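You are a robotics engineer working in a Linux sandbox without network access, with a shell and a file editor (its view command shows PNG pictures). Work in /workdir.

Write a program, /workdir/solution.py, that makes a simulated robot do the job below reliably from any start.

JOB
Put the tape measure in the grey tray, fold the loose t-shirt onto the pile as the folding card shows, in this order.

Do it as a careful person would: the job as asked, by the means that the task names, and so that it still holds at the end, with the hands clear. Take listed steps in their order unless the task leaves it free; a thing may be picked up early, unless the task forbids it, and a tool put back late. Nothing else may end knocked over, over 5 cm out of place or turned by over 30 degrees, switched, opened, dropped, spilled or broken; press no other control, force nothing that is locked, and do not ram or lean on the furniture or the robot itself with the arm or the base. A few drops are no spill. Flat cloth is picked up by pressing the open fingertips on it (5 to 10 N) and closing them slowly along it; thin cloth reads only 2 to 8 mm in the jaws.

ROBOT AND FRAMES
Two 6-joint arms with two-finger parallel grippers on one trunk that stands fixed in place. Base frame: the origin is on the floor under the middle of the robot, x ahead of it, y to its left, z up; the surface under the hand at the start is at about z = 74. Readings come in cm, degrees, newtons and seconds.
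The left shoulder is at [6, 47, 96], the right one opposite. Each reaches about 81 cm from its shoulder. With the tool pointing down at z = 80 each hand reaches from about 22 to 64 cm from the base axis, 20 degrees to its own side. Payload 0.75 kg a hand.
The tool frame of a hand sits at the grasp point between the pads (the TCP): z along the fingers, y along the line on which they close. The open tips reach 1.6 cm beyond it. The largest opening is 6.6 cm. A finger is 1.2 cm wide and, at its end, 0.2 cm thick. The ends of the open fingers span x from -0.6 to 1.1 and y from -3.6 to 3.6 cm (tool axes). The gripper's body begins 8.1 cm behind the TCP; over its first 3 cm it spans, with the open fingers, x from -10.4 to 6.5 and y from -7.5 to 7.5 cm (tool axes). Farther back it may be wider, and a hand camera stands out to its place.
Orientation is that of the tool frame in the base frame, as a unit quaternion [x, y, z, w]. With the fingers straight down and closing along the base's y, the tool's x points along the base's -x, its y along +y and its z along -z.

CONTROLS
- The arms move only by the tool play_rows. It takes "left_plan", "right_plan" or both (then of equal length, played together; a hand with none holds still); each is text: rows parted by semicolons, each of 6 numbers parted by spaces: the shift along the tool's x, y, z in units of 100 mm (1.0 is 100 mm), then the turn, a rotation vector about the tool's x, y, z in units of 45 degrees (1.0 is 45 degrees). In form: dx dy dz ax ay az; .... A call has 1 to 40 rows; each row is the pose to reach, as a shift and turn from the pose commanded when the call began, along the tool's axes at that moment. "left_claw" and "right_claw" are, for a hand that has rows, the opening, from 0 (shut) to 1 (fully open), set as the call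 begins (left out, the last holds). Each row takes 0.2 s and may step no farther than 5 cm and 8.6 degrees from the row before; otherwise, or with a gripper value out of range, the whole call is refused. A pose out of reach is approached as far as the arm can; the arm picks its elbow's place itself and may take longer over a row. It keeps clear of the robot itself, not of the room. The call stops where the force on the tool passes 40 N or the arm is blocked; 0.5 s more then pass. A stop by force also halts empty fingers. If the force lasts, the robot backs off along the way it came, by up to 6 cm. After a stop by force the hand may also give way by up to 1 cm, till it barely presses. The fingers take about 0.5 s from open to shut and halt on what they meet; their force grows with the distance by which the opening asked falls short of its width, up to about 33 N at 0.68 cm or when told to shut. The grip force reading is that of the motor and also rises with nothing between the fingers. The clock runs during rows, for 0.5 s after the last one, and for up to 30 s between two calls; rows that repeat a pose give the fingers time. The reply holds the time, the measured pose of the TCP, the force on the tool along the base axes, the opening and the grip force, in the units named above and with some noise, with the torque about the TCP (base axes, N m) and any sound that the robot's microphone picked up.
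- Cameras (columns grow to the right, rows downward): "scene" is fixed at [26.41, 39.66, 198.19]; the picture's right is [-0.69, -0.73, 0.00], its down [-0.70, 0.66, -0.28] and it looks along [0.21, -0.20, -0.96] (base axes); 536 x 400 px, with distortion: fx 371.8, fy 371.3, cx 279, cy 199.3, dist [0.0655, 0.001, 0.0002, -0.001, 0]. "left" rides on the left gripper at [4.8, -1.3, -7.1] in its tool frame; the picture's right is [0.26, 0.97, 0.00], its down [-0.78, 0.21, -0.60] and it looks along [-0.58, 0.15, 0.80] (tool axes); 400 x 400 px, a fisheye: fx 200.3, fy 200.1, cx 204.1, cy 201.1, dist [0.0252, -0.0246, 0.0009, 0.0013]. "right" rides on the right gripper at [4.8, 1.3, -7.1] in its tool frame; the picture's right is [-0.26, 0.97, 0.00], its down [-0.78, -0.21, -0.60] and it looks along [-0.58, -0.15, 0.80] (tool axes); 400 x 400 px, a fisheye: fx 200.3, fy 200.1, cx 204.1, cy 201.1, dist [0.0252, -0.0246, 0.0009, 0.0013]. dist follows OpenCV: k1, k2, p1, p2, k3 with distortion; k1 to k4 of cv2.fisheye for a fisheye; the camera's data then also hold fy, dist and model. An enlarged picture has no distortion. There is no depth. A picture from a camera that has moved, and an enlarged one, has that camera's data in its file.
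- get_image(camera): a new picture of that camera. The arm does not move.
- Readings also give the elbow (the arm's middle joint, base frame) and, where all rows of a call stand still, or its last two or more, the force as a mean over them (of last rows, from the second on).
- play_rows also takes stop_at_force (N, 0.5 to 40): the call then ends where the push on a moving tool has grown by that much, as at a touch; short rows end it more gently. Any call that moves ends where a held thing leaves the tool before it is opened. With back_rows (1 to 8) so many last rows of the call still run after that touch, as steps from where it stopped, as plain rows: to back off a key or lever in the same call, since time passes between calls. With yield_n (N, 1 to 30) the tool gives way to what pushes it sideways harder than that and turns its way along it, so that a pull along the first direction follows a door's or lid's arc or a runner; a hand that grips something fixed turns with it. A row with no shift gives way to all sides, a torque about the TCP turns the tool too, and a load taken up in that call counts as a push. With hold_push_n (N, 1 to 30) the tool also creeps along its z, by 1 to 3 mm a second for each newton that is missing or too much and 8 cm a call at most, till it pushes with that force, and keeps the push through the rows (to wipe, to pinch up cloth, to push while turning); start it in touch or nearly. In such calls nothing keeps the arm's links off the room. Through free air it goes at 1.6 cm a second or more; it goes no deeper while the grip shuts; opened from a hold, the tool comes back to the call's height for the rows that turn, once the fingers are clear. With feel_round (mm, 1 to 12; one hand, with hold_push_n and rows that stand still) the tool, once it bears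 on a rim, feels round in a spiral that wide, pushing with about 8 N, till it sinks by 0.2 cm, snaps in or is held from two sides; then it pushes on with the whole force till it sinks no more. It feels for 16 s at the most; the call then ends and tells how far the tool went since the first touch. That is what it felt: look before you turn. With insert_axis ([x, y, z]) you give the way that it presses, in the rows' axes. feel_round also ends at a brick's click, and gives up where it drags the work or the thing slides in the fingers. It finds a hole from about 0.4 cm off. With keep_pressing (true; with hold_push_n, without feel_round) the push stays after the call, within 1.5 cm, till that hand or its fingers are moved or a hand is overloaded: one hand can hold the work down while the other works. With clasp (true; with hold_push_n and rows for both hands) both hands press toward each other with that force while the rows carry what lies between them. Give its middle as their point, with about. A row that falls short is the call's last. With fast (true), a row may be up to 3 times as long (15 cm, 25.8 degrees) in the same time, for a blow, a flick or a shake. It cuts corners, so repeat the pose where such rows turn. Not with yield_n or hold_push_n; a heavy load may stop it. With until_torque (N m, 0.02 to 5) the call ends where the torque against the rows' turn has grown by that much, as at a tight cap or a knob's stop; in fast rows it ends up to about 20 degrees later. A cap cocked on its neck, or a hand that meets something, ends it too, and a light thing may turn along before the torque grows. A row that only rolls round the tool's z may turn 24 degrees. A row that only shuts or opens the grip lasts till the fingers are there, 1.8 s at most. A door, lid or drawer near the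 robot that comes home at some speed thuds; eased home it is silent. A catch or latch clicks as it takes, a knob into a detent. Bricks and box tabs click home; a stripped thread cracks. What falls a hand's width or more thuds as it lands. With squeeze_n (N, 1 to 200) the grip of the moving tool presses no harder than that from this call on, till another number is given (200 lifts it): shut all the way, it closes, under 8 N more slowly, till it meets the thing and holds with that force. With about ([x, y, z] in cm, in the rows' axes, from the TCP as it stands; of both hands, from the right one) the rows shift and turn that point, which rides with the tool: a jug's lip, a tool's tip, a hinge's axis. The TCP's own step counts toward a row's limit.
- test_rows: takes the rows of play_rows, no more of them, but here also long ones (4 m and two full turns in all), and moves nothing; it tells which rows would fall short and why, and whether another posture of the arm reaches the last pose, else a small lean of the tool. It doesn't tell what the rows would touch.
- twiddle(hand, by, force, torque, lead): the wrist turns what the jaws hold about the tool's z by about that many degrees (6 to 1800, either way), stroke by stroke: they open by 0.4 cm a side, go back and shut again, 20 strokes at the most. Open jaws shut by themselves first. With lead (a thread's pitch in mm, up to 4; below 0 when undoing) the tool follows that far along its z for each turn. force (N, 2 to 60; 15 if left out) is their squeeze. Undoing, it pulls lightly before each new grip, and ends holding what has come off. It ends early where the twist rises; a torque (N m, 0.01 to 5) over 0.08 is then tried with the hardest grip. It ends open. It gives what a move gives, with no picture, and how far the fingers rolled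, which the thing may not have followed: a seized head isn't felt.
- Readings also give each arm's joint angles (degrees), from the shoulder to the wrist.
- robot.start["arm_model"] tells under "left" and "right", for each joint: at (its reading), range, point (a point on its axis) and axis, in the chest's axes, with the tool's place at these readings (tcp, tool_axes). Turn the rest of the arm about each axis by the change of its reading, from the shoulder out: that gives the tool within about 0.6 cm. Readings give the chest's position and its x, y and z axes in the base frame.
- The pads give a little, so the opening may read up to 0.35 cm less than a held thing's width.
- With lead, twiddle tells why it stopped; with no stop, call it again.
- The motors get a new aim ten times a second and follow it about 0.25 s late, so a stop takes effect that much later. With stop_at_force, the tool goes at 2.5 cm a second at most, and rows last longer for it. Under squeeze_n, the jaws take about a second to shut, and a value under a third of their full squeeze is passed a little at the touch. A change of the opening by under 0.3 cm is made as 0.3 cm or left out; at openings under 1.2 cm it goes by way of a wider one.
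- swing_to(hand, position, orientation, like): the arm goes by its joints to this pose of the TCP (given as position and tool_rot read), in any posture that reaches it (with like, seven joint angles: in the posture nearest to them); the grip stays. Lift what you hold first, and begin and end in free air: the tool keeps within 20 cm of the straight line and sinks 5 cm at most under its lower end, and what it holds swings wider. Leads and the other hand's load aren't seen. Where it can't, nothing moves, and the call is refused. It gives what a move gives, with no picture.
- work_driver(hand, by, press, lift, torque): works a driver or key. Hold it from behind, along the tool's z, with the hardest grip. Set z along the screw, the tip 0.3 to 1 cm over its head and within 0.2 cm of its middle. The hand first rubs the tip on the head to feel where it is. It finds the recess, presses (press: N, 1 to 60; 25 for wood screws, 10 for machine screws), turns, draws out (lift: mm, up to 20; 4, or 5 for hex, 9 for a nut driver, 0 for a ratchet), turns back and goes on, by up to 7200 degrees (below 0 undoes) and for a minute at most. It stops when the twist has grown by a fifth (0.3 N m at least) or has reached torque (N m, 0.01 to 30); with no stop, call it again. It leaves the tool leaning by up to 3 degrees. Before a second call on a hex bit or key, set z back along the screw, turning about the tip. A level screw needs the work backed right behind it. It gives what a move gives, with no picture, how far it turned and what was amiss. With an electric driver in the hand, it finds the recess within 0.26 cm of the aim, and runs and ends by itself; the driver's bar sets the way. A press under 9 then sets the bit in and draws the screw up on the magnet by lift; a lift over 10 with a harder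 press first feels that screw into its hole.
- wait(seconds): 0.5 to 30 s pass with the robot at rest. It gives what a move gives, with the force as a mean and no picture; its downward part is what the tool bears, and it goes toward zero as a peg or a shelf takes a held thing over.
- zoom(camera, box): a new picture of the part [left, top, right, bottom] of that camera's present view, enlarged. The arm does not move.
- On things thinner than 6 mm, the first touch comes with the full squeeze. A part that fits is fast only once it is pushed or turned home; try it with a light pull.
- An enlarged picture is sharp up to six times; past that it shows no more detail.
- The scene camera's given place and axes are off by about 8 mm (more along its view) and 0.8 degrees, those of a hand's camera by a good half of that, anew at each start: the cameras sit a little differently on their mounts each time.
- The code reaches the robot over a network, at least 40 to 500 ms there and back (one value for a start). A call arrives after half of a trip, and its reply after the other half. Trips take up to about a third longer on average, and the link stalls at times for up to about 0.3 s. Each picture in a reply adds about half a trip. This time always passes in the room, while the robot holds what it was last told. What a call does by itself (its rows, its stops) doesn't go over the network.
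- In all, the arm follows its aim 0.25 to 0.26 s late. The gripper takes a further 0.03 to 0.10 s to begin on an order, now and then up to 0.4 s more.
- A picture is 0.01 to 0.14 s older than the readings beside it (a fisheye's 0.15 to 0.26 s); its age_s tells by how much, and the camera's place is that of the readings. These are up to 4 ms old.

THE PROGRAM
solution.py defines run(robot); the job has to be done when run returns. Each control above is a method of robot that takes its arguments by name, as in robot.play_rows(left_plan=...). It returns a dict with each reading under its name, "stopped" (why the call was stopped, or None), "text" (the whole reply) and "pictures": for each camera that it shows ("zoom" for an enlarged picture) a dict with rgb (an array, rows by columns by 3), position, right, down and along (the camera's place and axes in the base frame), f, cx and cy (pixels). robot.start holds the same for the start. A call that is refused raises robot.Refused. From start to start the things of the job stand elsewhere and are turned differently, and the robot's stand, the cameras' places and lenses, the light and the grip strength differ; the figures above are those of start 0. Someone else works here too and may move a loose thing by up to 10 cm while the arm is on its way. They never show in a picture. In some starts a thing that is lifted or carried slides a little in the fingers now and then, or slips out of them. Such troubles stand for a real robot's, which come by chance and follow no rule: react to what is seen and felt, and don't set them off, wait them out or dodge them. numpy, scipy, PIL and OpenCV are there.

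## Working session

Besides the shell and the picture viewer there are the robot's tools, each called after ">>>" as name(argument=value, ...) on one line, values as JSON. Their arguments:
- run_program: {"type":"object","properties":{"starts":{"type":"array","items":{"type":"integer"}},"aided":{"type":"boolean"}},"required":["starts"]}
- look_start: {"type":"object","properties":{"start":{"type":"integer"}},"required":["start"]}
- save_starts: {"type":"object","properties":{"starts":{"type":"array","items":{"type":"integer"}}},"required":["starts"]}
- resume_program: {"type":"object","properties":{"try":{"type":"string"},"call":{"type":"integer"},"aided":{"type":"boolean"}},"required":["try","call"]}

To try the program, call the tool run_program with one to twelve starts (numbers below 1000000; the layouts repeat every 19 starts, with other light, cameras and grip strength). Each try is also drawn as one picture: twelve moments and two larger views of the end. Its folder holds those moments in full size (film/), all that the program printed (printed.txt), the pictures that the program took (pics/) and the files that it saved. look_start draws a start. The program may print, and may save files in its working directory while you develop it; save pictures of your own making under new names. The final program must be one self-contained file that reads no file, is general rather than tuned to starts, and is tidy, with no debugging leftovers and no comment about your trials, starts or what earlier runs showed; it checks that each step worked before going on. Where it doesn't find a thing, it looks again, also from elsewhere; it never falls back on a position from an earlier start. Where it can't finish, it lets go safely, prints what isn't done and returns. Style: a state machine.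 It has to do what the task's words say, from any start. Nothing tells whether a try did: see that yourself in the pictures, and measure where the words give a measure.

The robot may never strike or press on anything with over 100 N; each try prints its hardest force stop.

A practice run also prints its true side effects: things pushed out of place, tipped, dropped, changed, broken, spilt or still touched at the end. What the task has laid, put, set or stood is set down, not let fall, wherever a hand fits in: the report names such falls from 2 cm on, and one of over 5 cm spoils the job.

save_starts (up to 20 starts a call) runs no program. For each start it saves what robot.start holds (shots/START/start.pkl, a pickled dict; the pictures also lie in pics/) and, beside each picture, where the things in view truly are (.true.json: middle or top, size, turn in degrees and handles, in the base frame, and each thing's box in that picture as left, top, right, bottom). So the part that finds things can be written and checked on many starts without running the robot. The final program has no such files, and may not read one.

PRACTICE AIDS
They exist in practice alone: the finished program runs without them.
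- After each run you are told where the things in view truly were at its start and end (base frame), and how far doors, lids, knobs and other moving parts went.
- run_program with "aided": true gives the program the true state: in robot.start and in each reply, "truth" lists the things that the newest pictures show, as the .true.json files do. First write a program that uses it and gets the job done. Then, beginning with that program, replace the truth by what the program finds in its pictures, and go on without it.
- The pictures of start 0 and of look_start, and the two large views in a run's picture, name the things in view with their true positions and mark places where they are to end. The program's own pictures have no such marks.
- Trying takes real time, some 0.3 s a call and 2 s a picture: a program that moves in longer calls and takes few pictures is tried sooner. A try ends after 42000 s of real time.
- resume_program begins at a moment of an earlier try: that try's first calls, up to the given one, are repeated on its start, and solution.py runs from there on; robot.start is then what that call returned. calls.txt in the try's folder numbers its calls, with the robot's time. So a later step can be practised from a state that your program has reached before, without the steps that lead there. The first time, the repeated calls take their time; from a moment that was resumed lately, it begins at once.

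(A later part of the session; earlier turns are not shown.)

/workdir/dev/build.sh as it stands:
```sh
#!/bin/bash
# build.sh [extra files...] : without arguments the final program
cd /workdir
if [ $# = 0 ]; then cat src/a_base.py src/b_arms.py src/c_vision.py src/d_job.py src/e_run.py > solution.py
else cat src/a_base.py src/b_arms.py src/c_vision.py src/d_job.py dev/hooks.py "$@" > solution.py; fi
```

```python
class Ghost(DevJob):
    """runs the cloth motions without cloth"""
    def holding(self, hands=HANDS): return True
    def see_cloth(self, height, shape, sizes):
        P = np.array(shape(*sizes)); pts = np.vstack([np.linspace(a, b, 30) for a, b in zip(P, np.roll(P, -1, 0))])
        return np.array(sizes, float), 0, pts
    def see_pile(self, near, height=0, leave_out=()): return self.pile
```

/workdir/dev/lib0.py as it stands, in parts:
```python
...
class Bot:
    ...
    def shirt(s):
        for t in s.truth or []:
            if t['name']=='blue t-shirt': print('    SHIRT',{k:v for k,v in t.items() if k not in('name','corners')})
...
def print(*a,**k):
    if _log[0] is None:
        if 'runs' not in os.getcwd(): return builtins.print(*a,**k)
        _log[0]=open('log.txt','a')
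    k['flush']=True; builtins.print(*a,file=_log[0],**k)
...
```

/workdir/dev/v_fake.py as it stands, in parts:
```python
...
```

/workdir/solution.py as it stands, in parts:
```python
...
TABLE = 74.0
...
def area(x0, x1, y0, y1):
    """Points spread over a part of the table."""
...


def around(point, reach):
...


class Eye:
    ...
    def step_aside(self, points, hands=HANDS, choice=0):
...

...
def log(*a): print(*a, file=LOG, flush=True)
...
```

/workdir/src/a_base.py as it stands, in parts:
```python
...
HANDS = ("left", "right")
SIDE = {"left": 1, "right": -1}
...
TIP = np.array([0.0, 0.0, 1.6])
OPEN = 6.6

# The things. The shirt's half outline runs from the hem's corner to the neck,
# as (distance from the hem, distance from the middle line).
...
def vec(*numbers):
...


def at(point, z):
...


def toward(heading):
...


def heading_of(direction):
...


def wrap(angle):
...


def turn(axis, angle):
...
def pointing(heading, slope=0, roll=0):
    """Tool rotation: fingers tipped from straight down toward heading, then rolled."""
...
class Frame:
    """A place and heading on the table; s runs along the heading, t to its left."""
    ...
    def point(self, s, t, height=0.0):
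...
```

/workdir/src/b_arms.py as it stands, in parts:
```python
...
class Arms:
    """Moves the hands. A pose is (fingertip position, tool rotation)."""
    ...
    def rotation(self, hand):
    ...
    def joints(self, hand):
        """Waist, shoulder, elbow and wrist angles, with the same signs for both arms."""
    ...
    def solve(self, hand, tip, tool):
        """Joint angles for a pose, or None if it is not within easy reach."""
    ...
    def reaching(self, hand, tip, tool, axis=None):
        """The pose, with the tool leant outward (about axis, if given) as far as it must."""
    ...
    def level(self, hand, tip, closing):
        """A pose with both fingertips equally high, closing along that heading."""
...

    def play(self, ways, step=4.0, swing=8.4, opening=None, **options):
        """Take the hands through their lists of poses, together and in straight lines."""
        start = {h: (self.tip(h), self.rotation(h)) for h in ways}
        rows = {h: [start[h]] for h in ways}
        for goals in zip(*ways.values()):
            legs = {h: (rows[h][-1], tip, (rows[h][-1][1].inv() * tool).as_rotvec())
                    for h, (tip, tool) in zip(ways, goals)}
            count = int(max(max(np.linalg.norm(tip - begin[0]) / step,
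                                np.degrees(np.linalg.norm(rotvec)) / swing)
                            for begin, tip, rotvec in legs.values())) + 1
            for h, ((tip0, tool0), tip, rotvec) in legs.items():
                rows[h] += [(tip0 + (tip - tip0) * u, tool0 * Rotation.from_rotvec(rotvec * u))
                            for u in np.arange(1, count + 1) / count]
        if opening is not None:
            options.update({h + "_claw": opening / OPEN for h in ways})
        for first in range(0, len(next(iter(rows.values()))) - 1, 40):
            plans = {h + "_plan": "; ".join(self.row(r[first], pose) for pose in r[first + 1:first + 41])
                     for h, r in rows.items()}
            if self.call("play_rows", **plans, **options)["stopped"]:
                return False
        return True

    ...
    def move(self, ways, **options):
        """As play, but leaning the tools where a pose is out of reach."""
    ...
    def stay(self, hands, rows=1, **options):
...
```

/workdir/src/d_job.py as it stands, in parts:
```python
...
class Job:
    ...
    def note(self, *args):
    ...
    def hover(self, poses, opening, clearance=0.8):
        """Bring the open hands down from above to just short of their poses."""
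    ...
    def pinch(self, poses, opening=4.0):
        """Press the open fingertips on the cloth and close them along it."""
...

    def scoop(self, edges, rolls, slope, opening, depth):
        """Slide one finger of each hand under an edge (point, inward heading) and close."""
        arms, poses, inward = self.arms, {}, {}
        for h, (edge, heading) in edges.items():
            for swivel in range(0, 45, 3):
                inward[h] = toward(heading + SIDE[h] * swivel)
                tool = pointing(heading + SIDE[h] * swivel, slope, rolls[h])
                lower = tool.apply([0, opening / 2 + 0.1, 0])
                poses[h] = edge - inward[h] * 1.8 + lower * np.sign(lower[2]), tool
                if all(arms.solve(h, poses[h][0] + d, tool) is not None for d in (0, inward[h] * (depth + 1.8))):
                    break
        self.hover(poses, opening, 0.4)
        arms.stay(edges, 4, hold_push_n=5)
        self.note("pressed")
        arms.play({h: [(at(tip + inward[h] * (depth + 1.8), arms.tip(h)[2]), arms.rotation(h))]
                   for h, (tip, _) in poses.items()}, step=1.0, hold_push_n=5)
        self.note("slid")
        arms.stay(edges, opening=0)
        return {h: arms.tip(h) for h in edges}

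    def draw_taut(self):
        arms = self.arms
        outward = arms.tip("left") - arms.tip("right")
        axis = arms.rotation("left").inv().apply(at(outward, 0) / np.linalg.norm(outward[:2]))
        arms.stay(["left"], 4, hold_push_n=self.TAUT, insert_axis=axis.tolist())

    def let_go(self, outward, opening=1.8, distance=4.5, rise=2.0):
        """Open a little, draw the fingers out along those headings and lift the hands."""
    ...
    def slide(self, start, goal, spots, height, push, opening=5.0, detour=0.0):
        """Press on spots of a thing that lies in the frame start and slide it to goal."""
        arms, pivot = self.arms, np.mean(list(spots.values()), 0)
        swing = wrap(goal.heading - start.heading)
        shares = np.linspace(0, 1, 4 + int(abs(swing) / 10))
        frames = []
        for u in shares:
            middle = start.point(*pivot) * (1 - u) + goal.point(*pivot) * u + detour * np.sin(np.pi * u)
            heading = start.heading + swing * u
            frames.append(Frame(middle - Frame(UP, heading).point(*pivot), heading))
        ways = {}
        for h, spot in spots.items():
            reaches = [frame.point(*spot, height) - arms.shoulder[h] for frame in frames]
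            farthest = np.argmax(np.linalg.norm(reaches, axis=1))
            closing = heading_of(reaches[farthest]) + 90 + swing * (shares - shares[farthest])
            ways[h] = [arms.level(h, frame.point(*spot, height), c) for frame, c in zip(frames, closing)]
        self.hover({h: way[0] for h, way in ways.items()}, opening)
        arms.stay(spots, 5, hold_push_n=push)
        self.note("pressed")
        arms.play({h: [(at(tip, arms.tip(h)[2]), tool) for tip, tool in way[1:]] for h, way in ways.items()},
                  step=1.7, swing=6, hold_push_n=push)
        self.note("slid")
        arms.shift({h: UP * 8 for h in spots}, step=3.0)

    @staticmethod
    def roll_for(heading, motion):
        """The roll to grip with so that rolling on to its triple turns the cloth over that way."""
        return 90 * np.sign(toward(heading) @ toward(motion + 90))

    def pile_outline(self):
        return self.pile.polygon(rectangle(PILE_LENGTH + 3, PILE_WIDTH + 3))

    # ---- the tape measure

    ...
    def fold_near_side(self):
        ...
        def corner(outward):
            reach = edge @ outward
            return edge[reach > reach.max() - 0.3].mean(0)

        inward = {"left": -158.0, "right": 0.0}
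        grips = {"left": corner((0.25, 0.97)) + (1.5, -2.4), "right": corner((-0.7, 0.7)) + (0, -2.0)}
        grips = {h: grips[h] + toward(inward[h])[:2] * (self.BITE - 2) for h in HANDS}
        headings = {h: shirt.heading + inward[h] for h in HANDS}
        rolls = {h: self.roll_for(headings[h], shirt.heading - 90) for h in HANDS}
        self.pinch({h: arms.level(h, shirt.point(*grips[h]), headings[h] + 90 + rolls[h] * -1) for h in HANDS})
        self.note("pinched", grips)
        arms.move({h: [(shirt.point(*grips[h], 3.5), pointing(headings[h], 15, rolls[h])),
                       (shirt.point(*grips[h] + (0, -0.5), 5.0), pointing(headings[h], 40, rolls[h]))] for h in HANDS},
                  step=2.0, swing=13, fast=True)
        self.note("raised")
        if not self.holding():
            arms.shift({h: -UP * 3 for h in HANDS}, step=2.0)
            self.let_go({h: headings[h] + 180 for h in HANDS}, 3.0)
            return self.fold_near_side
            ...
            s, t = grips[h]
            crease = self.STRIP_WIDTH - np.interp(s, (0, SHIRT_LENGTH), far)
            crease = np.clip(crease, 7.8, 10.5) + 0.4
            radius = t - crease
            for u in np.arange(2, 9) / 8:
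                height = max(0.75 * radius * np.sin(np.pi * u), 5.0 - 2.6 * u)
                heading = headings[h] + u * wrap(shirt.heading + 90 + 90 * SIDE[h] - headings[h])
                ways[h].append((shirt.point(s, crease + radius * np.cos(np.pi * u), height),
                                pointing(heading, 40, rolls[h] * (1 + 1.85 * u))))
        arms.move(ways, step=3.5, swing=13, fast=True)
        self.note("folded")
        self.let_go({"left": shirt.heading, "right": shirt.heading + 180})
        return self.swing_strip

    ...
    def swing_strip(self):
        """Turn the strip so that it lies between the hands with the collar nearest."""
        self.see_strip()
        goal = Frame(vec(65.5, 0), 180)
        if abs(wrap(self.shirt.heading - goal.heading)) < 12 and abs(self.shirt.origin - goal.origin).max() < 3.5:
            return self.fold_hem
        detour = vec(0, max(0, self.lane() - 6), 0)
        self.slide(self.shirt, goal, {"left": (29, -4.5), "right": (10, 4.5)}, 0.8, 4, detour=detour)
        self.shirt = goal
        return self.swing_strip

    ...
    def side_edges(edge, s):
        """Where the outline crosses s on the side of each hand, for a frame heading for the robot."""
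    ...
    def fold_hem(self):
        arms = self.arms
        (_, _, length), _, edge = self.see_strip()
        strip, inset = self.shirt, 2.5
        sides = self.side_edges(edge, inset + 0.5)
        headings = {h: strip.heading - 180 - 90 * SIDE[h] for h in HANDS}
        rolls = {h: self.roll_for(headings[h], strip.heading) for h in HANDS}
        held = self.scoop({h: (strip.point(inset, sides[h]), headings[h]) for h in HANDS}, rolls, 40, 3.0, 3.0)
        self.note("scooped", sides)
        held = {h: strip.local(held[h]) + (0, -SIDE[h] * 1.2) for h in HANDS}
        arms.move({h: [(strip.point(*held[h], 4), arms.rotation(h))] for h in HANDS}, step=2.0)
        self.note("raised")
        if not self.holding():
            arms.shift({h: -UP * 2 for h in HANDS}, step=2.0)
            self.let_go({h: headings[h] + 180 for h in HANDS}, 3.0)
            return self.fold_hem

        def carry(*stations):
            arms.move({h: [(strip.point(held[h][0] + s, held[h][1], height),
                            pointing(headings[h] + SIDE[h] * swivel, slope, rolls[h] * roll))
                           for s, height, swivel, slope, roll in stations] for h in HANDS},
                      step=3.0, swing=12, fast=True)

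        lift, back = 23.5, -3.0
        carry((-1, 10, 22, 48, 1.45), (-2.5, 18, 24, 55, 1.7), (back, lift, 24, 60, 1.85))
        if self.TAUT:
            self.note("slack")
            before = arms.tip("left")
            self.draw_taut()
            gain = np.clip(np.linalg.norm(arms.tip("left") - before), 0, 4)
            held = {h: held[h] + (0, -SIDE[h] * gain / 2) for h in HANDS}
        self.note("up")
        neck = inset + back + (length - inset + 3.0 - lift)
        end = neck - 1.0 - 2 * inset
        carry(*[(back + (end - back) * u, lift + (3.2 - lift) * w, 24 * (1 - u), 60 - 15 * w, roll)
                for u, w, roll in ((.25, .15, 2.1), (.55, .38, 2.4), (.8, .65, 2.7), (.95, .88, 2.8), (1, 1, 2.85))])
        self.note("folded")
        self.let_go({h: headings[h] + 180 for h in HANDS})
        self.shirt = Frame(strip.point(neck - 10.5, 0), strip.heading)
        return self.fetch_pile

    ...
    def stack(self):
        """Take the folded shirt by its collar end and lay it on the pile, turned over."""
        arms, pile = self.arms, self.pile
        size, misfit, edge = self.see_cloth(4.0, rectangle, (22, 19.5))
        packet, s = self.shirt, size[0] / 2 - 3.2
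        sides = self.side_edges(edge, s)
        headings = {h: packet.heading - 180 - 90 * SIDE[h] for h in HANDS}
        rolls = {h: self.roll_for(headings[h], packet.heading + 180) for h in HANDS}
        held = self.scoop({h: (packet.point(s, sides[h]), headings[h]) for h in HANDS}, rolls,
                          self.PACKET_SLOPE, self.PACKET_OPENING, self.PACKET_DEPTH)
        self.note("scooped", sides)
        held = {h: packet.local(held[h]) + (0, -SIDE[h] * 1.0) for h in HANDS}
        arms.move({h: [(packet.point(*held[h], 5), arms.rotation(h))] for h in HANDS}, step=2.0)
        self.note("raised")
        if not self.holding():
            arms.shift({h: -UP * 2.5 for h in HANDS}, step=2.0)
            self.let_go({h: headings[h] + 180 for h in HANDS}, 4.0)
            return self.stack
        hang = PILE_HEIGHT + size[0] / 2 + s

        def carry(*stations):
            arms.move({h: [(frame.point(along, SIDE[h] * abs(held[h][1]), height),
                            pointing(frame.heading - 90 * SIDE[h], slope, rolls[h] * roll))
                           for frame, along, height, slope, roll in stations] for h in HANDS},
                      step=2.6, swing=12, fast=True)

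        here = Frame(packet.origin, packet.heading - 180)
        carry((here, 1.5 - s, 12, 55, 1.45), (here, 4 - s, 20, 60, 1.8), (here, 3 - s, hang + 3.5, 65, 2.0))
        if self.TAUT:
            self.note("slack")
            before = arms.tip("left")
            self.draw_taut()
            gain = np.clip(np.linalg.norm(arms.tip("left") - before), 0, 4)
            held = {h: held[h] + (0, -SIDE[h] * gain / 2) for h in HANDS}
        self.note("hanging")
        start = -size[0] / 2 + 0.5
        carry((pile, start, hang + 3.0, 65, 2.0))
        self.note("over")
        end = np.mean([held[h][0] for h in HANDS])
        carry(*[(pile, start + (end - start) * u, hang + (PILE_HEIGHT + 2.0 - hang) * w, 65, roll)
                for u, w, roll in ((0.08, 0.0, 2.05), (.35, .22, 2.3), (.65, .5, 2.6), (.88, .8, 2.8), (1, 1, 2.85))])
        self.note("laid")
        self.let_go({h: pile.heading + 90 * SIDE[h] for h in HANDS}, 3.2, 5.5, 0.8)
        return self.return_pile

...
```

```bash
cd /workdir; python3 - <<'E'
s=open('src/d_job.py').read()
s=s.replace("""            reaches = [frame.point(*spot, height) - arms.shoulder[h] for frame in frames]
            farthest = np.argmax(np.linalg.norm(reaches, axis=1))
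            closing = heading_of(reaches[farthest]) + 90 + swing * (shares - shares[farthest])
""","""            reaches = np.array([frame.point(*spot) - arms.shoulder[h] for frame in frames])
            strain = np.clip(np.linalg.norm(reaches[:, :2], axis=1) - 56, 0.01, None)
            across = heading_of(reaches.T) + 90 - swing * shares
            closing = np.average(across, weights=strain) + swing * shares
""")
open('src/d_job.py','w').write(s)
E
dev/build.sh dev/ghost.py dev/v_fake.py; rm -rf /tmp/fake; python3 dev/fake.py 0; tail -n +12 /tmp/fake/runs_start0/log.txt
```

```text
== swing_strip #27 t=54.7 real=0
  #32 pressed | l [58.5 14.8 75.6] F[0 2 0] w5.0 | r [49.5 -4.2 75.6] F[0 0 0] w5.0
  #33 slid | l [36.5  4.5 75.6] F[0 2 0] w5.0 | r [55.5 -4.5 75.6] F[0 0 0] w5.0
== swing_strip #34 t=70.6 real=1
== fold_hem #35 t=73.1 real=1
  #39 pressed | l [62.6  9.9 75.4] F[0 2 0] w3.0 | r [62.6 -9.9 75.4] F[0 0 0] w3.0
  #40 slid | l [65.8  6.3 75.4] F[0 2 0] w3.0 | r [65.8 -6.3 75.4] F[0 0 0] w3.0
  #41 scooped {l:-9.4 r:9.4} | l [65.8  6.3 75.4] F[0 2 0] w0.3 | r [65.8 -6.3 75.4] F[0 0 0] w0.3
  #42 raised | l [65.8  7.5 78. ] F[0 2 0] w0.3 | r [65.8 -7.5 78. ] F[0 0 0] w0.3
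  #43 up | l [68.8  7.5 97.5] F[0 2 0] w0.3 | r [68.8 -7.5 97.5] F[0 0 0] w0.3
  #44 folded | l [51.8  7.5 77.2] F[0 2 0] w0.3 | r [51.8 -7.5 77.2] F[0 0 0] w0.3
== fetch_pile #46 t=91.4 real=1
  #51 pressed | l [41.6 47.4 79. ] F[0 2 0] w6.6 | r [ 49.2 -62.7  96. ] F[0 0 0] w1.8
  #52 slid | l [31.5  4.  79. ] F[0 2 0] w6.6 | r [ 49.2 -62.7  96. ] F[0 0 0] w1.8
== fetch_pile #53 t=110.1 real=1
== stack #54 t=112.6 real=1
  #58 pressed | l [48.2  9.7 76.6] F[0 2 0] w5.5 | r [48.2 -9.7 76.6] F[0 0 0] w5.5
  #59 slid | l [48.2  5.9 76.6] F[0 2 0] w5.5 | r [48.2 -5.9 76.6] F[0 0 0] w5.5
  #60 scooped {l:-9.8 r:9.8} | l [48.2  5.9 76.6] F[0 2 0] w0.3 | r [48.2 -5.9 76.6] F[0 0 0] w0.3
  #61 raised | l [48.2  6.9 79. ] F[0 2 0] w0.3 | r [48.2 -6.9 79. ] F[0 0 0] w0.3
  #62 hanging | l [ 51.2   6.9 100.5] F[0 2 0] w0.3 | r [ 51.2  -6.9 100.5] F[0 0 0] w0.3
  #63 over | l [ 21.   10.9 100. ] F[0 2 0] w0.3 | r [ 21.   -2.9 100. ] F[0 0 0] w0.3
  #64 laid | l [39.4 10.9 80.2] F[0 2 0] w0.3 | r [39.4 -2.9 80.2] F[0 0 0] w0.3
== return_pile #66 t=133.6 real=1
  #70 pressed | l [31.6  4.  83. ] F[0 2 0] w6.6 | r [39.4 -8.4 89.2] F[0 0 0] w3.2
  #71 slid | l [41.6 47.4 83. ] F[0 2 0] w6.6 | r [39.4 -8.4 89.2] F[0 0 0] w3.2
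== return_pile #72 t=148.4 real=1
end 148.4 1--- 0
call 24 left {'singular'} end [31.3 21.9 80.2] q [ -33.   15.  144. -120.   25.   61.]
call 43 left {'roll2'} end [68.2  8.8 98.3] q [-22.  59.  29. -49.  50. 227.]
call 43 right {'roll2'} end [68.2 -8.8 98.3] q [  22.   59.   29.   49.   50. -227.]
call 44 left {'roll2'} end [51.8  8.6 78.3] q [-28.  52.  73. -58.  47. 357.]
call 44 right {'roll2'} end [51.8 -8.6 78.3] q [  28.   52.   73.   58.   47. -357.]
call 45 left {'roll2'} end [51.8  8.6 78.3] q [-28.  52.  73. -58.  47. 357.]
call 45 right {'roll2'} end [51.8 -8.6 78.3] q [  28.   52.   73.   58.   47. -357.]
call 46 left {'roll2'} end [51.8 13.1 87.3] q [-23.  39.  79. -53.  55. 353.]
call 46 right {'roll2'} end [ 51.8 -13.1  87.3] q [  23.   39.   79.   53.   55. -353.]
call 47 left {'roll2'} end [49.2 62.7 97.6] q [20. 21. 77.  0. 82. -0.]
call 47 right {'roll2'} end [ 49.2 -62.7  97.6] q [-20.  21.  77.   0.  82.  -0.]
    clock 148.4
```

```bash
cd /workdir; python3 - <<'E'
import pickle,types
exec(''.join(open(f'/workdir/src/{f}.py').read() for f in('a_base','b_arms')))
A=Arms(types.SimpleNamespace(start=pickle.load(open('shots/0/start.pkl','rb'))))
for z in (75.3,97.5):
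  print('z',z)
  for slope in (30,40,45,50,60,70):
    o=[]
    for sw in (0,10,20,30,40):
        x=80
        while A.solve('left',vec(x,6.3,z),pointing(-90+sw,slope,-90)) is None: x-=.5
        q=A.solve('left',vec(x,6.3,z),pointing(-90+sw,slope,-90))
        o.append(f'{sw}:{x} q1={q[1]:.0f} q5={q[5]:.0f}')
    print(slope,o)
E
```

```text
z 75.3
30 ['0:56.5 q1=66 q5=-19', '10:58.5 q1=67 q5=-29', '20:60.0 q1=67 q5=-40', '30:61.0 q1=66 q5=-53', '40:62.0 q1=67 q5=-67']
40 ['0:57.5 q1=67 q5=-7', '10:60.0 q1=67 q5=-17', '20:62.0 q1=67 q5=-27', '30:63.5 q1=67 q5=-40', '40:64.5 q1=67 q5=-56']
45 ['0:57.5 q1=66 q5=-0', '10:60.0 q1=66 q5=-8', '20:62.5 q1=67 q5=-18', '30:64.0 q1=66 q5=-29', '40:65.5 q1=67 q5=-47']
50 ['0:57.5 q1=67 q5=6', '10:60.5 q1=67 q5=-1', '20:62.5 q1=66 q5=-7', '30:64.5 q1=66 q5=-17', '40:66.0 q1=66 q5=-32']
60 ['0:56.5 q1=67 q5=22', '10:60.0 q1=67 q5=18', '20:62.5 q1=67 q5=16', '30:65.0 q1=67 q5=13', '40:66.5 q1=67 q5=14']
70 ['0:54.5 q1=67 q5=37', '10:58.0 q1=67 q5=37', '20:61.0 q1=67 q5=39', '30:63.5 q1=67 q5=43', '40:65.5 q1=67 q5=53']
z 97.5
30 ['0:54.0 q1=51 q5=-33', '10:55.5 q1=50 q5=-42', '20:57.0 q1=50 q5=-52', '30:58.5 q1=51 q5=-63', '40:59.0 q1=50 q5=-75']
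40 ['0:56.5 q1=53 q5=-28', '10:59.0 q1=54 q5=-37', '20:61.0 q1=54 q5=-46', '30:62.5 q1=53 q5=-57', '40:63.5 q1=53 q5=-69']
45 ['0:57.5 q1=53 q5=-24', '10:60.0 q1=53 q5=-32', '20:62.5 q1=55 q5=-42', '30:64.0 q1=53 q5=-53', '40:65.5 q1=54 q5=-66']
50 ['0:58.5 q1=55 q5=-21', '10:61.5 q1=56 q5=-29', '20:64.0 q1=56 q5=-38', '30:66.0 q1=56 q5=-49', '40:67.5 q1=56 q5=-63']
60 ['0:60.5 q1=59 q5=-15', '10:63.5 q1=58 q5=-20', '20:66.5 q1=60 q5=-29', '30:68.5 q1=58 q5=-38', '40:70.5 q1=59 q5=-52']
70 ['0:61.5 q1=61 q5=-6', '10:65.0 q1=61 q5=-11', '20:68.0 q1=61 q5=-16', '30:70.5 q1=60 q5=-23', '40:72.5 q1=61 q5=-35']
```

```bash
cd /workdir; python3 - <<'E'
s=open('src/b_arms.py').read()
s=s.replace('''    def play(self, ways, step''','''    def first_roll(self, hand, tip, heading, slope, sense):
        """The roll, fingers one above the other, that leaves room for half a turn in that sense."""
        angle = self.solve(hand, *self.reaching(hand, tip, pointing(heading, slope, 90)))[5]
        return 90 if -ROLL_RANGE < sense * angle <= 180 - ROLL_RANGE else -90

    def rolled(self, hand, stations):
        """Poses for stations (tip, heading, slope, roll), rolled only as far as the wrist goes."""
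        q, poses = self.joints(hand), []
        angle, last = q[5], q[5] + (180 if q[4] < 0 else 0)
        for tip, *direction in stations:
            tip, tool = self.reaching(hand, tip, pointing(*direction))
            solved = self.solve(hand, tip, tool)[5]
            angle, last = angle + wrap(solved - last), solved
            poses.append((tip, tool * turn("z", np.clip(angle, -ROLL_RANGE, ROLL_RANGE) - angle)))
        return poses

    def play(self, ways, step''')
open('src/b_arms.py','w').write(s)
s=open('src/a_base.py').read()
s=s.replace("OPEN = 6.6\n","OPEN = 6.6\nROLL_RANGE = 167\n")
open('src/a_base.py','w').write(s)
s=open('src/d_job.py').read()
a=s.index('    def scoop('); b=s.index('    def draw_taut')
s=s[:a]+'''    def scoop(self, edges, headings, rolls, slope, opening, depth):
        """Slide one finger of each hand so deep under an edge, along its heading, and close."""
        arms, starts, ends = self.arms, {}, {}
        for h, edge in edges.items():
            tool = pointing(headings[h], slope, rolls[h])
            finger = tool.apply([0, opening / 2 + 0.1, 0])
            middle = edge + finger * np.sign(finger[2])
            ends[h], tool = arms.reaching(h, middle + toward(headings[h]) * depth, tool)
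            starts[h] = middle - toward(headings[h]) * 1.8, tool
        self.hover(starts, opening, 0.4)
        arms.stay(edges, 4, hold_push_n=5)
        self.note("pressed")
        arms.play({h: [(at(end, arms.tip(h)[2]), arms.rotation(h))] for h, end in ends.items()},
                  step=1.0, hold_push_n=5)
        self.note("slid")
        arms.stay(edges, opening=0)
        return {h: arms.tip(h) for h in edges}

'''+s[b:]
a=s.index('    @staticmethod\n    def roll_for'); b=s.index('    def pile_outline')
s=s[:a]+'''    def rolling(self, tips, headings, slope, motion):
        """For each hand, the roll to grip with and the sense that turns the cloth over toward motion."""
        senses = {h: np.sign(toward(headings[h]) @ toward(motion + 90)) for h in HANDS}
        return {h: self.arms.first_roll(h, tips[h], headings[h], slope, senses[h]) for h in HANDS}, senses

    def carry(self, stations, step=3.0):
        return self.arms.play({h: self.arms.rolled(h, stations[h]) for h in HANDS}, step=step, swing=12, fast=True)

'''+s[b:]
s=s.replace('''        rolls = {h: self.roll_for(headings[h], shirt.heading - 90) for h in HANDS}
        self.pinch({h: arms.level(h, shirt.point(*grips[h]), headings[h] + 90 + rolls[h] * -1) for h in HANDS})
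''','''        tips = {h: shirt.point(*grips[h]) for h in HANDS}
        rolls, senses = self.rolling(tips, headings, 40, shirt.heading - 90)
        self.pinch({h: arms.level(h, tips[h], headings[h] + 90 - rolls[h]) for h in HANDS})
''')
s=s.replace('''                                pointing(heading, 40, rolls[h] * (1 + 1.85 * u))))
        arms.move(ways, step=3.5, swing=13, fast=True)
''','''                                heading, 40, rolls[h] + senses[h] * 175 * u))
        self.carry(ways)
''')
s=s.replace("goal = Frame(vec(65.5, 0), 180)","goal = Frame(vec(64.3, 0), 180)")
a=s.index('        sides = self.side_edges(edge, inset + 0.5)'); b=s.index('        self.note("scooped", sides)')
s=s[:a]+'''        sides = self.side_edges(edge, inset + 1.0)
        edges = {h: strip.point(inset + 1.0, sides[h]) for h in HANDS}
        headings = {h: strip.heading - 180 - 70 * SIDE[h] for h in HANDS}
        rolls, senses = self.rolling(edges, headings, 45, strip.heading)
        held = self.scoop(edges, headings, rolls, 45, 3.0, 3.0)
'''+s[b:]
a=s.index('        def carry(*stations):\n            arms.move({h: [(strip.point(held'); b=s.index('        if self.TAUT:\n            self.note("slack")')
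s=s[:a]+'''        def carry(*stations):
            self.carry({h: [(strip.point(held[h][0] + s, held[h][1], height),
                             strip.heading - 180 + SIDE[h] * (swivel - 90), slope, rolls[h] + senses[h] * roll)
                            for s, height, swivel, slope, roll in stations] for h in HANDS})

        lift, back = 23.5, -5.5
        carry((-1.5, 10, 23, 52, 40), (-4, 18, 26, 60, 62), (back, lift, 28, 66, 76))
'''+s[b:]
s=s.replace('''        carry(*[(back + (end - back) * u, lift + (3.2 - lift) * w, 24 * (1 - u), 60 - 15 * w, roll)
                for u, w, roll in ((.25, .15, 2.1), (.55, .38, 2.4), (.8, .65, 2.7), (.95, .88, 2.8), (1, 1, 2.85))])
        self.note("folded")
        self.let_go({h: headings[h] + 180 for h in HANDS})
''','''        carry(*[(back + (end - back) * u, lift + (3.2 - lift) * w, 28 - 38 * u, 66 - 16 * w, roll)
                for u, w, roll in ((.25, .15, 100), (.55, .38, 126), (.8, .65, 153), (.95, .88, 168), (1, 1, 178))])
        self.note("folded")
        self.let_go({h: strip.heading - 100 * SIDE[h] for h in HANDS})
''')
s=s.replace('''        rolls = {h: self.roll_for(headings[h], packet.heading + 180) for h in HANDS}
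        held = self.scoop({h: (packet.point(s, sides[h]), headings[h]) for h in HANDS}, rolls,
                          self.PACKET_SLOPE, self.PACKET_OPENING, self.PACKET_DEPTH)
''','''        edges = {h: packet.point(s, sides[h]) for h in HANDS}
        rolls, senses = self.rolling(edges, headings, self.PACKET_SLOPE, packet.heading + 180)
        held = self.scoop(edges, headings, rolls, self.PACKET_SLOPE, self.PACKET_OPENING, self.PACKET_DEPTH)
''')
s=s.replace('''            arms.move({h: [(frame.point(along, SIDE[h] * abs(held[h][1]), height),
                            pointing(frame.heading - 90 * SIDE[h], slope, rolls[h] * roll))
                           for frame, along, height, slope, roll in stations] for h in HANDS},
                      step=2.6, swing=12, fast=True)
''','''            self.carry({h: [(frame.point(along, -held[h][1], height), frame.heading - 90 * SIDE[h], slope,
                             rolls[h] + senses[h] * roll) for frame, along, height, slope, roll in stations]
                        for h in HANDS}, step=2.6)
''')
s=s.replace("carry((here, 1.5 - s, 12, 55, 1.45), (here, 4 - s, 20, 60, 1.8), (here, 3 - s, hang + 3.5, 65, 2.0))","carry((here, 1.5 - s, 12, 55, 40), (here, 4 - s, 20, 60, 72), (here, 3 - s, hang + 3.5, 65, 90))")
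s=s.replace("carry((pile, start, hang + 3.0, 65, 2.0))","carry((pile, start, hang + 3.0, 65, 90))")
s=s.replace("((0.08, 0.0, 2.05), (.35, .22, 2.3), (.65, .5, 2.6), (.88, .8, 2.8), (1, 1, 2.85))","((0.08, 0.0, 95), (.35, .22, 117), (.65, .5, 144), (.88, .8, 166), (1, 1, 178))")
open('src/d_job.py','w').write(s)
E
dev/build.sh dev/ghost.py dev/v_fake.py; rm -rf /tmp/fake; python3 dev/fake.py 0 2 11; tail -n +14 /tmp/fake/runs_start0/log.txt
```

```text
  #33 slid | l [35.3  4.5 75.6] F[0 2 0] w5.0 | r [54.3 -4.5 75.6] F[0 0 0] w5.0
== swing_strip #34 t=70.8 real=1
== fold_hem #35 t=73.3 real=1
  #39 pressed | l [60.6 10.1 75.5] F[0 2 0] w3.0 | r [ 60.6 -10.1  75.5] F[0 0 0] w3.0
  #40 slid | l [62.2  5.6 75.5] F[0 2 0] w3.0 | r [62.2 -5.6 75.5] F[0 0 0] w3.0
  #41 scooped {l:-9.4 r:9.4} | l [62.2  5.6 75.5] F[0 2 0] w0.3 | r [62.2 -5.6 75.5] F[0 0 0] w0.3
  #42 raised | l [62.2  6.8 78. ] F[0 2 0] w0.3 | r [62.2 -6.8 78. ] F[0 0 0] w0.3
  #43 up | l [67.7  6.8 97.5] F[0 2 0] w0.3 | r [67.7 -6.8 97.5] F[0 0 0] w0.3
  #44 folded | l [50.7  6.8 77.2] F[0 2 0] w0.3 | r [50.7 -6.8 77.2] F[0 0 0] w0.3
== fetch_pile #46 t=90.8 real=1
  #51 pressed | l [41.6 47.4 79. ] F[0 2 0] w6.6 | r [ 49.2 -62.7  96. ] F[0 0 0] w1.8
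  #52 slid | l [32.9  4.  79. ] F[0 2 0] w6.6 | r [ 49.2 -62.7  96. ] F[0 0 0] w1.8
== fetch_pile #53 t=107.1 real=1
== stack #54 t=109.6 real=1
  #58 pressed | l [49.5  9.7 76.6] F[0 2 0] w5.5 | r [49.5 -9.7 76.6] F[0 0 0] w5.5
  #59 slid | l [49.5  5.9 76.6] F[0 2 0] w5.5 | r [49.5 -5.9 76.6] F[0 0 0] w5.5
  #60 scooped {l:-9.8 r:9.8} | l [49.5  5.9 76.6] F[0 2 0] w0.3 | r [49.5 -5.9 76.6] F[0 0 0] w0.3
  #61 raised | l [49.5  6.9 79. ] F[0 2 0] w0.3 | r [49.5 -6.9 79. ] F[0 0 0] w0.3
  #62 hanging | l [ 52.5   6.9 100.5] F[0 2 0] w0.3 | r [ 52.5  -6.9 100.5] F[0 0 0] w0.3
  #63 over | l [ 22.4  10.9 100. ] F[0 2 0] w0.3 | r [ 22.4  -2.9 100. ] F[0 0 0] w0.3
  #64 laid | l [40.6 10.9 80.2] F[0 2 0] w0.3 | r [40.7 -2.9 80.2] F[0 0 0] w0.3
== return_pile #66 t=130.6 real=1
  #70 pressed | l [32.9  4.  83. ] F[0 2 0] w6.6 | r [40.7 -8.4 89.2] F[0 0 0] w3.2
  #71 slid | l [41.6 47.4 83. ] F[0 2 0] w6.6 | r [40.7 -8.4 89.2] F[0 0 0] w3.2
== return_pile #72 t=145.4 real=1
end 145.4 1--- 0
call 24 left {'singular'} end [31.3 21.9 80.2] q [ -33.   15.  144. -120.   25.   61.]
call 46 left {'roll2'} end [51.7 12.4 87.2] q [-22.  44.  72. -56.  65. 162.]
call 46 right {'roll2'} end [ 51.7 -12.4  87.2] q [  22.   44.   72.   56.   65. -162.]
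    clock 145.4
--- 2
call 23 left {'singular'} end [31.3 21.9 80.2] q [ -33.   15.  144. -120.   25.   61.]
call 45 left {'roll2'} end [51.7 12.4 87.2] q [-22.  44.  72. -56.  65. 162.]
call 45 right {'roll2'} end [ 51.7 -12.4  87.2] q [  22.   44.   72.   56.   65. -162.]
    clock 143.3
--- 11
call 24 left {'singular'} end [31.3 21.9 80.2] q [ -33.   15.  144. -120.   25.   61.]
call 46 left {'roll2'} end [51.7 12.4 87.2] q [-22.  44.  72. -56.  65. 162.]
call 46 right {'roll2'} end [ 51.7 -12.4  87.2] q [  22.   44.   72.   56.   65. -162.]
    clock 146.2
```

```bash
cd /workdir; cat > dev/v_ghost.py <<'E'
class G(Ghost):
    def see_spread_shirt(self):
        global TABLE
        super().see_spread_shirt(); TABLE = 77.5
        self.shirt = Frame(self.shirt.origin, self.shirt.heading); self.pile = Frame(self.pile.origin, wrap(2 * self.pile.heading) / 2)
        call = self.arms.call
        def quiet(name, **k):
            k.pop('hold_push_n', 0); k.pop('insert_axis', 0); return call(name, **k)
        self.arms.call = quiet
    def see_cloth(self, *a):
        self.eye.step_aside(area(25, 68, -18, 32)); return super().see_cloth(*a)
    def return_pile(self):
        self.eye.step_aside(around(self.pile.origin, 19)); return super().return_pile()
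    def note(self, tag, *args):
        super().note(tag, *args)
        if tag in ('folded', 'laid', 'over', 'raised'): log('     q', self.arms.joints('left').round(), self.arms.joints('right').round())
def make(robot): return G(robot)
E
dev/build.sh dev/ghost.py dev/v_ghost.py; python3 -c "import ast;ast.parse(open('solution.py').read())"
```

```text
(no output)
```

>>> run_program(starts=[19,20,21,22,23,24,25,26,27,28,29,30], aided=true)

```text
start 19: the program ran to its end; ended at 184 s after 101 calls; force stops 0; side effects: none; picture: runs/009_start19/film.png
truly, at the start (base frame, cm): tape measure middle [29.2, -17.6, 74.9], turned -51.0 degrees; works tray top [40.9, -30.4, 74.4], turned -58.0 degrees; blue t-shirt middle [49.1, 9.0, 74.2], its own corners (two of the hem, then the upper outer ends) [[24.3, 23.2, 74.2], [27.8, -9.9, 74.2], [63.2, -14.9, 74.3], [57.9, 35.3, 74.3]], the middle of its top edge [69.3, 11.2, 74.2], 100% lying open; grey tray middle [40.9, -30.4, 75.0], turned -58.0 degrees
truly, at the end (base frame, cm): tape measure middle [40.6, -33.1, 75.3], turned 25.0 degrees; works tray top [40.8, -30.4, 74.4], turned -58.0 degrees; blue t-shirt middle [49.1, 9.0, 74.2], its own corners (two of the hem, then the upper outer ends) [[24.3, 23.2, 74.2], [27.8, -9.9, 74.2], [63.2, -14.9, 74.3], [57.9, 35.3, 74.3]], the middle of its top edge [69.3, 11.2, 74.2], 100% lying open; folded blue t-shirt middle [41.7, 47.0, 77.1], turned -89.0 degrees; folded blue t-shirt middle [41.6, 47.4, 75.0], turned -91.0 degrees; grey tray middle [40.8, -30.4, 75.0], turned -58.0 degrees

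start 20: the program ran to its end; ended at 183 s after 99 calls; force stops 0; side effects: none; picture: runs/009_start20/film.png
truly, at the start (base frame, cm): tape measure middle [36.0, -22.0, 74.9], turned -80.0 degrees; works tray top [45.8, -24.9, 74.4], turned -93.0 degrees; blue t-shirt middle [49.1, 9.0, 74.2], its own corners (two of the hem, then the upper outer ends) [[24.3, 23.2, 74.2], [27.8, -9.9, 74.2], [63.2, -14.9, 74.3], [57.9, 35.3, 74.3]], the middle of its top edge [69.3, 11.2, 74.2], 100% lying open; grey tray middle [45.8, -24.9, 75.0], turned -93.0 degrees
truly, at the end (base frame, cm): tape measure middle [45.6, -25.0, 75.3], turned -63.0 degrees; works tray top [45.8, -24.9, 74.4], turned -93.0 degrees; blue t-shirt middle [49.1, 9.0, 74.2], its own corners (two of the hem, then the upper outer ends) [[24.3, 23.2, 74.2], [27.8, -9.9, 74.2], [63.2, -14.9, 74.3], [57.9, 35.3, 74.3]], the middle of its top edge [69.3, 11.2, 74.2], 100% lying open; grey tray middle [45.8, -24.9, 75.0], turned -93.0 degrees; folded blue t-shirt middle [39.8, 47.8, 77.1], turned -81.0 degrees; folded blue t-shirt middle [39.8, 48.7, 75.0], turned -83.0 degrees

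start 21: the program ran to its end; ended at 176 s after 99 calls; force stops 0; side effects: none; picture: runs/009_start21/film.png
truly, at the start (base frame, cm): tape measure middle [35.6, -25.0, 74.9], turned -83.0 degrees; works tray top [47.1, -25.8, 74.4], turned -68.0 degrees; blue t-shirt middle [49.1, 9.0, 74.2], its own corners (two of the hem, then the upper outer ends) [[24.3, 23.2, 74.2], [27.8, -9.9, 74.2], [63.2, -14.9, 74.3], [57.9, 35.3, 74.3]], the middle of its top edge [69.3, 11.2, 74.2], 100% lying open; grey tray middle [47.1, -25.8, 75.0], turned -68.0 degrees
truly, at the end (base frame, cm): tape measure middle [47.1, -26.1, 75.3], turned -54.0 degrees; works tray top [47.1, -25.8, 74.4], turned -68.0 degrees; blue t-shirt middle [49.1, 9.0, 74.2], its own corners (two of the hem, then the upper outer ends) [[24.3, 23.2, 74.2], [27.8, -9.9, 74.2], [63.2, -14.9, 74.3], [57.9, 35.3, 74.3]], the middle of its top edge [69.3, 11.2, 74.2], 100% lying open; folded blue t-shirt middle [39.8, 45.4, 77.1], turned -93.0 degrees; folded blue t-shirt middle [39.7, 45.4, 75.0], turned -96.0 degrees

start 22: the program ran to its end; ended at 40 s after 26 calls; force stops 0; side effects: none; picture: runs/009_start22/film.png
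truly, at the start (base frame, cm): tape measure middle [30.3, -22.2, 74.9], turned -56.0 degrees; works tray top [49.6, -28.9, 74.4], turned -79.0 degrees; blue t-shirt middle [49.1, 9.0, 74.2], its own corners (two of the hem, then the upper outer ends) [[24.3, 23.2, 74.2], [27.8, -9.9, 74.2], [63.2, -14.9, 74.3], [57.9, 35.3, 74.3]], the middle of its top edge [69.3, 11.2, 74.2], 100% lying open; grey tray middle [49.6, -28.9, 75.0], turned -79.0 degrees
truly, at the end (base frame, cm): tape measure middle [30.3, -22.2, 74.9], turned -56.0 degrees; works tray top [49.6, -28.9, 74.4], turned -79.0 degrees; blue t-shirt middle [49.1, 9.0, 74.2], its own corners (two of the hem, then the upper outer ends) [[24.3, 23.2, 74.2], [27.8, -9.9, 74.2], [63.2, -14.9, 74.3], [57.9, 35.3, 74.3]], the middle of its top edge [69.3, 11.2, 74.2], 100% lying open; grey tray middle [49.6, -28.9, 75.0], turned -79.0 degrees; folded blue t-shirt middle [43.4, 49.6, 77.1], turned -95.0 degrees; folded blue t-shirt middle [43.2, 49.5, 75.0], turned -98.0 degrees

start 23: the program ran to its end; ended at 87 s after 62 calls; force stops 0; side effects: none; picture: runs/009_start23/film.png
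truly, at the start (base frame, cm): tape measure middle [36.2, -20.1, 74.9], turned -60.0 degrees; works tray top [47.7, -25.5, 74.4], turned -70.0 degrees; blue t-shirt middle [49.1, 9.0, 74.2], its own corners (two of the hem, then the upper outer ends) [[24.3, 23.2, 74.2], [27.8, -9.9, 74.2], [63.2, -14.9, 74.3], [57.9, 35.3, 74.3]], the middle of its top edge [69.3, 11.2, 74.2], 100% lying open; grey tray middle [47.7, -25.5, 75.0], turned -70.0 degrees
truly, at the end (base frame, cm): tape measure middle [36.2, -20.1, 74.9], turned -60.0 degrees; works tray top [47.7, -25.5, 74.4], turned -70.0 degrees; blue t-shirt middle [49.1, 9.0, 74.2], its own corners (two of the hem, then the upper outer ends) [[24.3, 23.2, 74.2], [27.8, -9.9, 74.2], [63.2, -14.9, 74.3], [57.9, 35.3, 74.3]], the middle of its top edge [69.3, 11.2, 74.2], 100% lying open; grey tray middle [47.7, -25.5, 75.0], turned -70.0 degrees; folded blue t-shirt middle [40.0, 49.2, 77.1], turned -76.0 degrees; folded blue t-shirt middle [39.8, 50.1, 75.0], turned -79.0 degrees

start 24: the program ran to its end; ended at 192 s after 113 calls; force stops 1, the hardest at 51 N; side effects: none; picture: runs/009_start24/film.png
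truly, at the start (base frame, cm): tape measure middle [37.9, -13.0, 74.9], turned -79.0 degrees; works tray top [48.1, -25.9, 74.4], turned -102.0 degrees; blue t-shirt middle [49.1, 9.0, 74.2], its own corners (two of the hem, then the upper outer ends) [[24.3, 23.2, 74.2], [27.8, -9.9, 74.2], [63.2, -14.9, 74.3], [57.9, 35.3, 74.3]], the middle of its top edge [69.3, 11.2, 74.2], 100% lying open; grey tray middle [48.1, -25.9, 75.0], turned -102.0 degrees; folded blue t-shirt middle [42.2, 49.8, 77.1], turned -75.0 degrees; folded blue t-shirt middle [42.0, 50.7, 75.0], turned -78.0 degrees
truly, at the end (base frame, cm): tape measure middle [48.9, -26.3, 75.3], turned -39.0 degrees; works tray top [48.1, -25.9, 74.4], turned -102.0 degrees; blue t-shirt middle [49.1, 9.0, 74.2], its own corners (two of the hem, then the upper outer ends) [[24.3, 23.2, 74.2], [27.8, -9.9, 74.2], [63.2, -14.9, 74.3], [57.9, 35.3, 74.3]], the middle of its top edge [69.3, 11.2, 74.2], 100% lying open; grey tray middle [48.1, -25.9, 75.0], turned -102.0 degrees; folded blue t-shirt middle [42.2, 49.8, 77.1], turned -75.0 degrees; folded blue t-shirt middle [42.0, 50.7, 75.0], turned -78.0 degrees

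start 25: the program ran to its end; ended at 205 s after 110 calls; force stops 0; side effects: none; picture: runs/009_start25/film.png
truly, at the start (base frame, cm): tape measure middle [33.6, -13.8, 74.9], turned -31.0 degrees; works tray top [41.9, -29.5, 74.4], turned -100.0 degrees; blue t-shirt middle [49.1, 9.0, 74.2], its own corners (two of the hem, then the upper outer ends) [[24.3, 23.2, 74.2], [27.8, -9.9, 74.2], [63.2, -14.9, 74.3], [57.9, 35.3, 74.3]], the middle of its top edge [69.3, 11.2, 74.2], 100% lying open; grey tray middle [41.9, -29.5, 75.0], turned -100.0 degrees
truly, at the end (base frame, cm): tape measure middle [41.9, -29.1, 75.3], turned 21.0 degrees; works tray top [41.9, -29.5, 74.4], turned -100.0 degrees; blue t-shirt middle [49.1, 9.0, 74.2], its own corners (two of the hem, then the upper outer ends) [[24.3, 23.2, 74.2], [27.8, -9.9, 74.2], [63.2, -14.9, 74.3], [57.9, 35.3, 74.3]], the middle of its top edge [69.3, 11.2, 74.2], 100% lying open; folded blue t-shirt middle [49.1, 49.7, 77.1], turned -69.0 degrees; folded blue t-shirt middle [48.9, 50.0, 75.0], turned -71.0 degrees; grey tray middle [41.9, -29.5, 75.0], turned -100.0 degrees

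start 26: the program ran to its end; ended at 195 s after 98 calls; force stops 0; side effects: none; picture: runs/009_start26/film.png
truly, at the start (base frame, cm): tape measure middle [34.0, -14.2, 74.9], turned -69.0 degrees; works tray top [36.0, -26.8, 74.4], turned -112.0 degrees; blue t-shirt middle [49.1, 9.0, 74.2], its own corners (two of the hem, then the upper outer ends) [[24.3, 23.2, 74.2], [27.8, -9.9, 74.2], [63.2, -14.9, 74.3], [57.9, 35.3, 74.3]], the middle of its top edge [69.3, 11.2, 74.2], 100% lying open; grey tray middle [36.0, -26.8, 75.0], turned -112.0 degrees; folded blue t-shirt middle [40.6, 46.1, 77.1], turned -98.0 degrees; folded blue t-shirt middle [40.4, 45.8, 75.0], turned -100.0 degrees
truly, at the end (base frame, cm): tape measure middle [35.4, -27.0, 75.3], turned -8.0 degrees; works tray top [36.0, -26.8, 74.4], turned -112.0 degrees; blue t-shirt middle [49.1, 9.0, 74.2], its own corners (two of the hem, then the upper outer ends) [[24.3, 23.2, 74.2], [27.8, -9.9, 74.2], [63.2, -14.9, 74.3], [57.9, 35.3, 74.3]], the middle of its top edge [69.3, 11.2, 74.2], 100% lying open; folded blue t-shirt middle [40.6, 46.1, 77.1], turned -98.0 degrees; folded blue t-shirt middle [40.4, 45.8, 75.0], turned -100.0 degrees; grey tray middle [36.0, -26.8, 75.0], turned -112.0 degrees

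start 27: the program ran to its end; ended at 89 s after 57 calls; force stops 0; side effects: none; picture: runs/009_start27/film.png
truly, at the start (base frame, cm): tape measure middle [37.8, -13.8, 74.9], turned -42.0 degrees; works tray top [38.1, -28.0, 74.4], turned -111.0 degrees; blue t-shirt middle [49.1, 9.0, 74.2], its own corners (two of the hem, then the upper outer ends) [[24.3, 23.2, 74.2], [27.8, -9.9, 74.2], [63.2, -14.9, 74.3], [57.9, 35.3, 74.3]], the middle of its top edge [69.3, 11.2, 74.2], 100% lying open; grey tray middle [38.1, -28.0, 75.0], turned -111.0 degrees; folded blue t-shirt middle [40.0, 47.1, 77.1], turned -92.0 degrees; folded blue t-shirt middle [39.9, 47.2, 75.0], turned -95.0 degrees
truly, at the end (base frame, cm): tape measure middle [37.8, -13.8, 74.9], turned -42.0 degrees; works tray top [38.1, -28.0, 74.4], turned -111.0 degrees; blue t-shirt middle [49.1, 9.0, 74.2], its own corners (two of the hem, then the upper outer ends) [[24.3, 23.2, 74.2], [27.8, -9.9, 74.2], [63.2, -14.9, 74.3], [57.9, 35.3, 74.3]], the middle of its top edge [69.3, 11.2, 74.2], 100% lying open; grey tray middle [38.1, -28.0, 75.0], turned -111.0 degrees; folded blue t-shirt middle [40.0, 47.1, 77.1], turned -92.0 degrees; folded blue t-shirt middle [39.9, 47.2, 75.0], turned -95.0 degrees

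start 28: the program ran to its end; ended at 195 s after 98 calls; force stops 0; side effects: none; picture: runs/009_start28/film.png
truly, at the start (base frame, cm): tape measure middle [38.1, -13.7, 74.9], turned -45.0 degrees; works tray top [36.2, -27.4, 74.4], turned -67.0 degrees; blue t-shirt middle [49.1, 9.0, 74.2], its own corners (two of the hem, then the upper outer ends) [[24.3, 23.2, 74.2], [27.8, -9.9, 74.2], [63.2, -14.9, 74.3], [57.9, 35.3, 74.3]], the middle of its top edge [69.3, 11.2, 74.2], 100% lying open; grey tray middle [36.2, -27.4, 75.0], turned -67.0 degrees
truly, at the end (base frame, cm): tape measure middle [34.9, -27.4, 75.3], turned -102.0 degrees; works tray top [36.2, -27.4, 74.4], turned -67.0 degrees; blue t-shirt middle [49.1, 9.0, 74.2], its own corners (two of the hem, then the upper outer ends) [[24.3, 23.2, 74.2], [27.8, -9.9, 74.2], [63.2, -14.9, 74.3], [57.9, 35.3, 74.3]], the middle of its top edge [69.3, 11.2, 74.2], 100% lying open; folded blue t-shirt middle [41.4, 46.1, 77.1], turned -89.0 degrees; folded blue t-shirt middle [41.2, 46.4, 75.0], turned -91.0 degrees; grey tray middle [36.2, -27.4, 75.0], turned -67.0 degrees

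start 29: the program ran to its end; ended at 167 s after 98 calls; force stops 0; side effects: none; picture: runs/009_start29/film.png
truly, at the start (base frame, cm): tape measure middle [37.9, -15.7, 74.9], turned -52.0 degrees; works tray top [39.1, -27.3, 74.4], turned -106.0 degrees; blue t-shirt middle [49.1, 9.0, 74.2], its own corners (two of the hem, then the upper outer ends) [[24.3, 23.2, 74.2], [27.8, -9.9, 74.2], [63.2, -14.9, 74.3], [57.9, 35.3, 74.3]], the middle of its top edge [69.3, 11.2, 74.2], 100% lying open; grey tray middle [39.1, -27.3, 75.0], turned -106.0 degrees
truly, at the end (base frame, cm): tape measure middle [39.0, -27.7, 75.3], turned 11.0 degrees; works tray top [39.1, -27.3, 74.4], turned -106.0 degrees; blue t-shirt middle [49.1, 9.0, 74.2], its own corners (two of the hem, then the upper outer ends) [[24.3, 23.2, 74.2], [27.8, -9.9, 74.2], [63.2, -14.9, 74.3], [57.9, 35.3, 74.3]], the middle of its top edge [69.3, 11.2, 74.2], 100% lying open; folded blue t-shirt middle [40.1, 47.0, 77.1], turned -104.0 degrees; folded blue t-shirt middle [39.9, 47.1, 75.0], turned -106.0 degrees; grey tray middle [39.1, -27.3, 75.0], turned -106.0 degrees

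start 30: the program ran to its end; ended at 183 s after 101 calls; force stops 0; side effects: none; picture: runs/009_start30/film.png
truly, at the start (base frame, cm): tape measure middle [32.3, -16.9, 74.9], turned -70.0 degrees; works tray top [33.7, -28.7, 74.4], turned -78.0 degrees; blue t-shirt middle [49.1, 9.0, 74.2], its own corners (two of the hem, then the upper outer ends) [[24.3, 23.2, 74.2], [27.8, -9.9, 74.2], [63.2, -14.9, 74.3], [57.9, 35.3, 74.3]], the middle of its top edge [69.3, 11.2, 74.2], 100% lying open; grey tray middle [33.7, -28.7, 75.0], turned -78.0 degrees
truly, at the end (base frame, cm): tape measure middle [32.9, -28.8, 75.3], turned -155.0 degrees; works tray top [33.7, -28.7, 74.4], turned -78.0 degrees; blue t-shirt middle [49.1, 9.0, 74.2], its own corners (two of the hem, then the upper outer ends) [[24.3, 23.2, 74.2], [27.8, -9.9, 74.2], [63.2, -14.9, 74.3], [57.9, 35.3, 74.3]], the middle of its top edge [69.3, 11.2, 74.2], 100% lying open; folded blue t-shirt middle [42.1, 49.2, 77.1], turned -84.0 degrees; folded blue t-shirt middle [42.2, 49.9, 75.0], turned -87.0 degrees; grey tray middle [33.7, -28.7, 75.0], turned -78.0 degrees
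```

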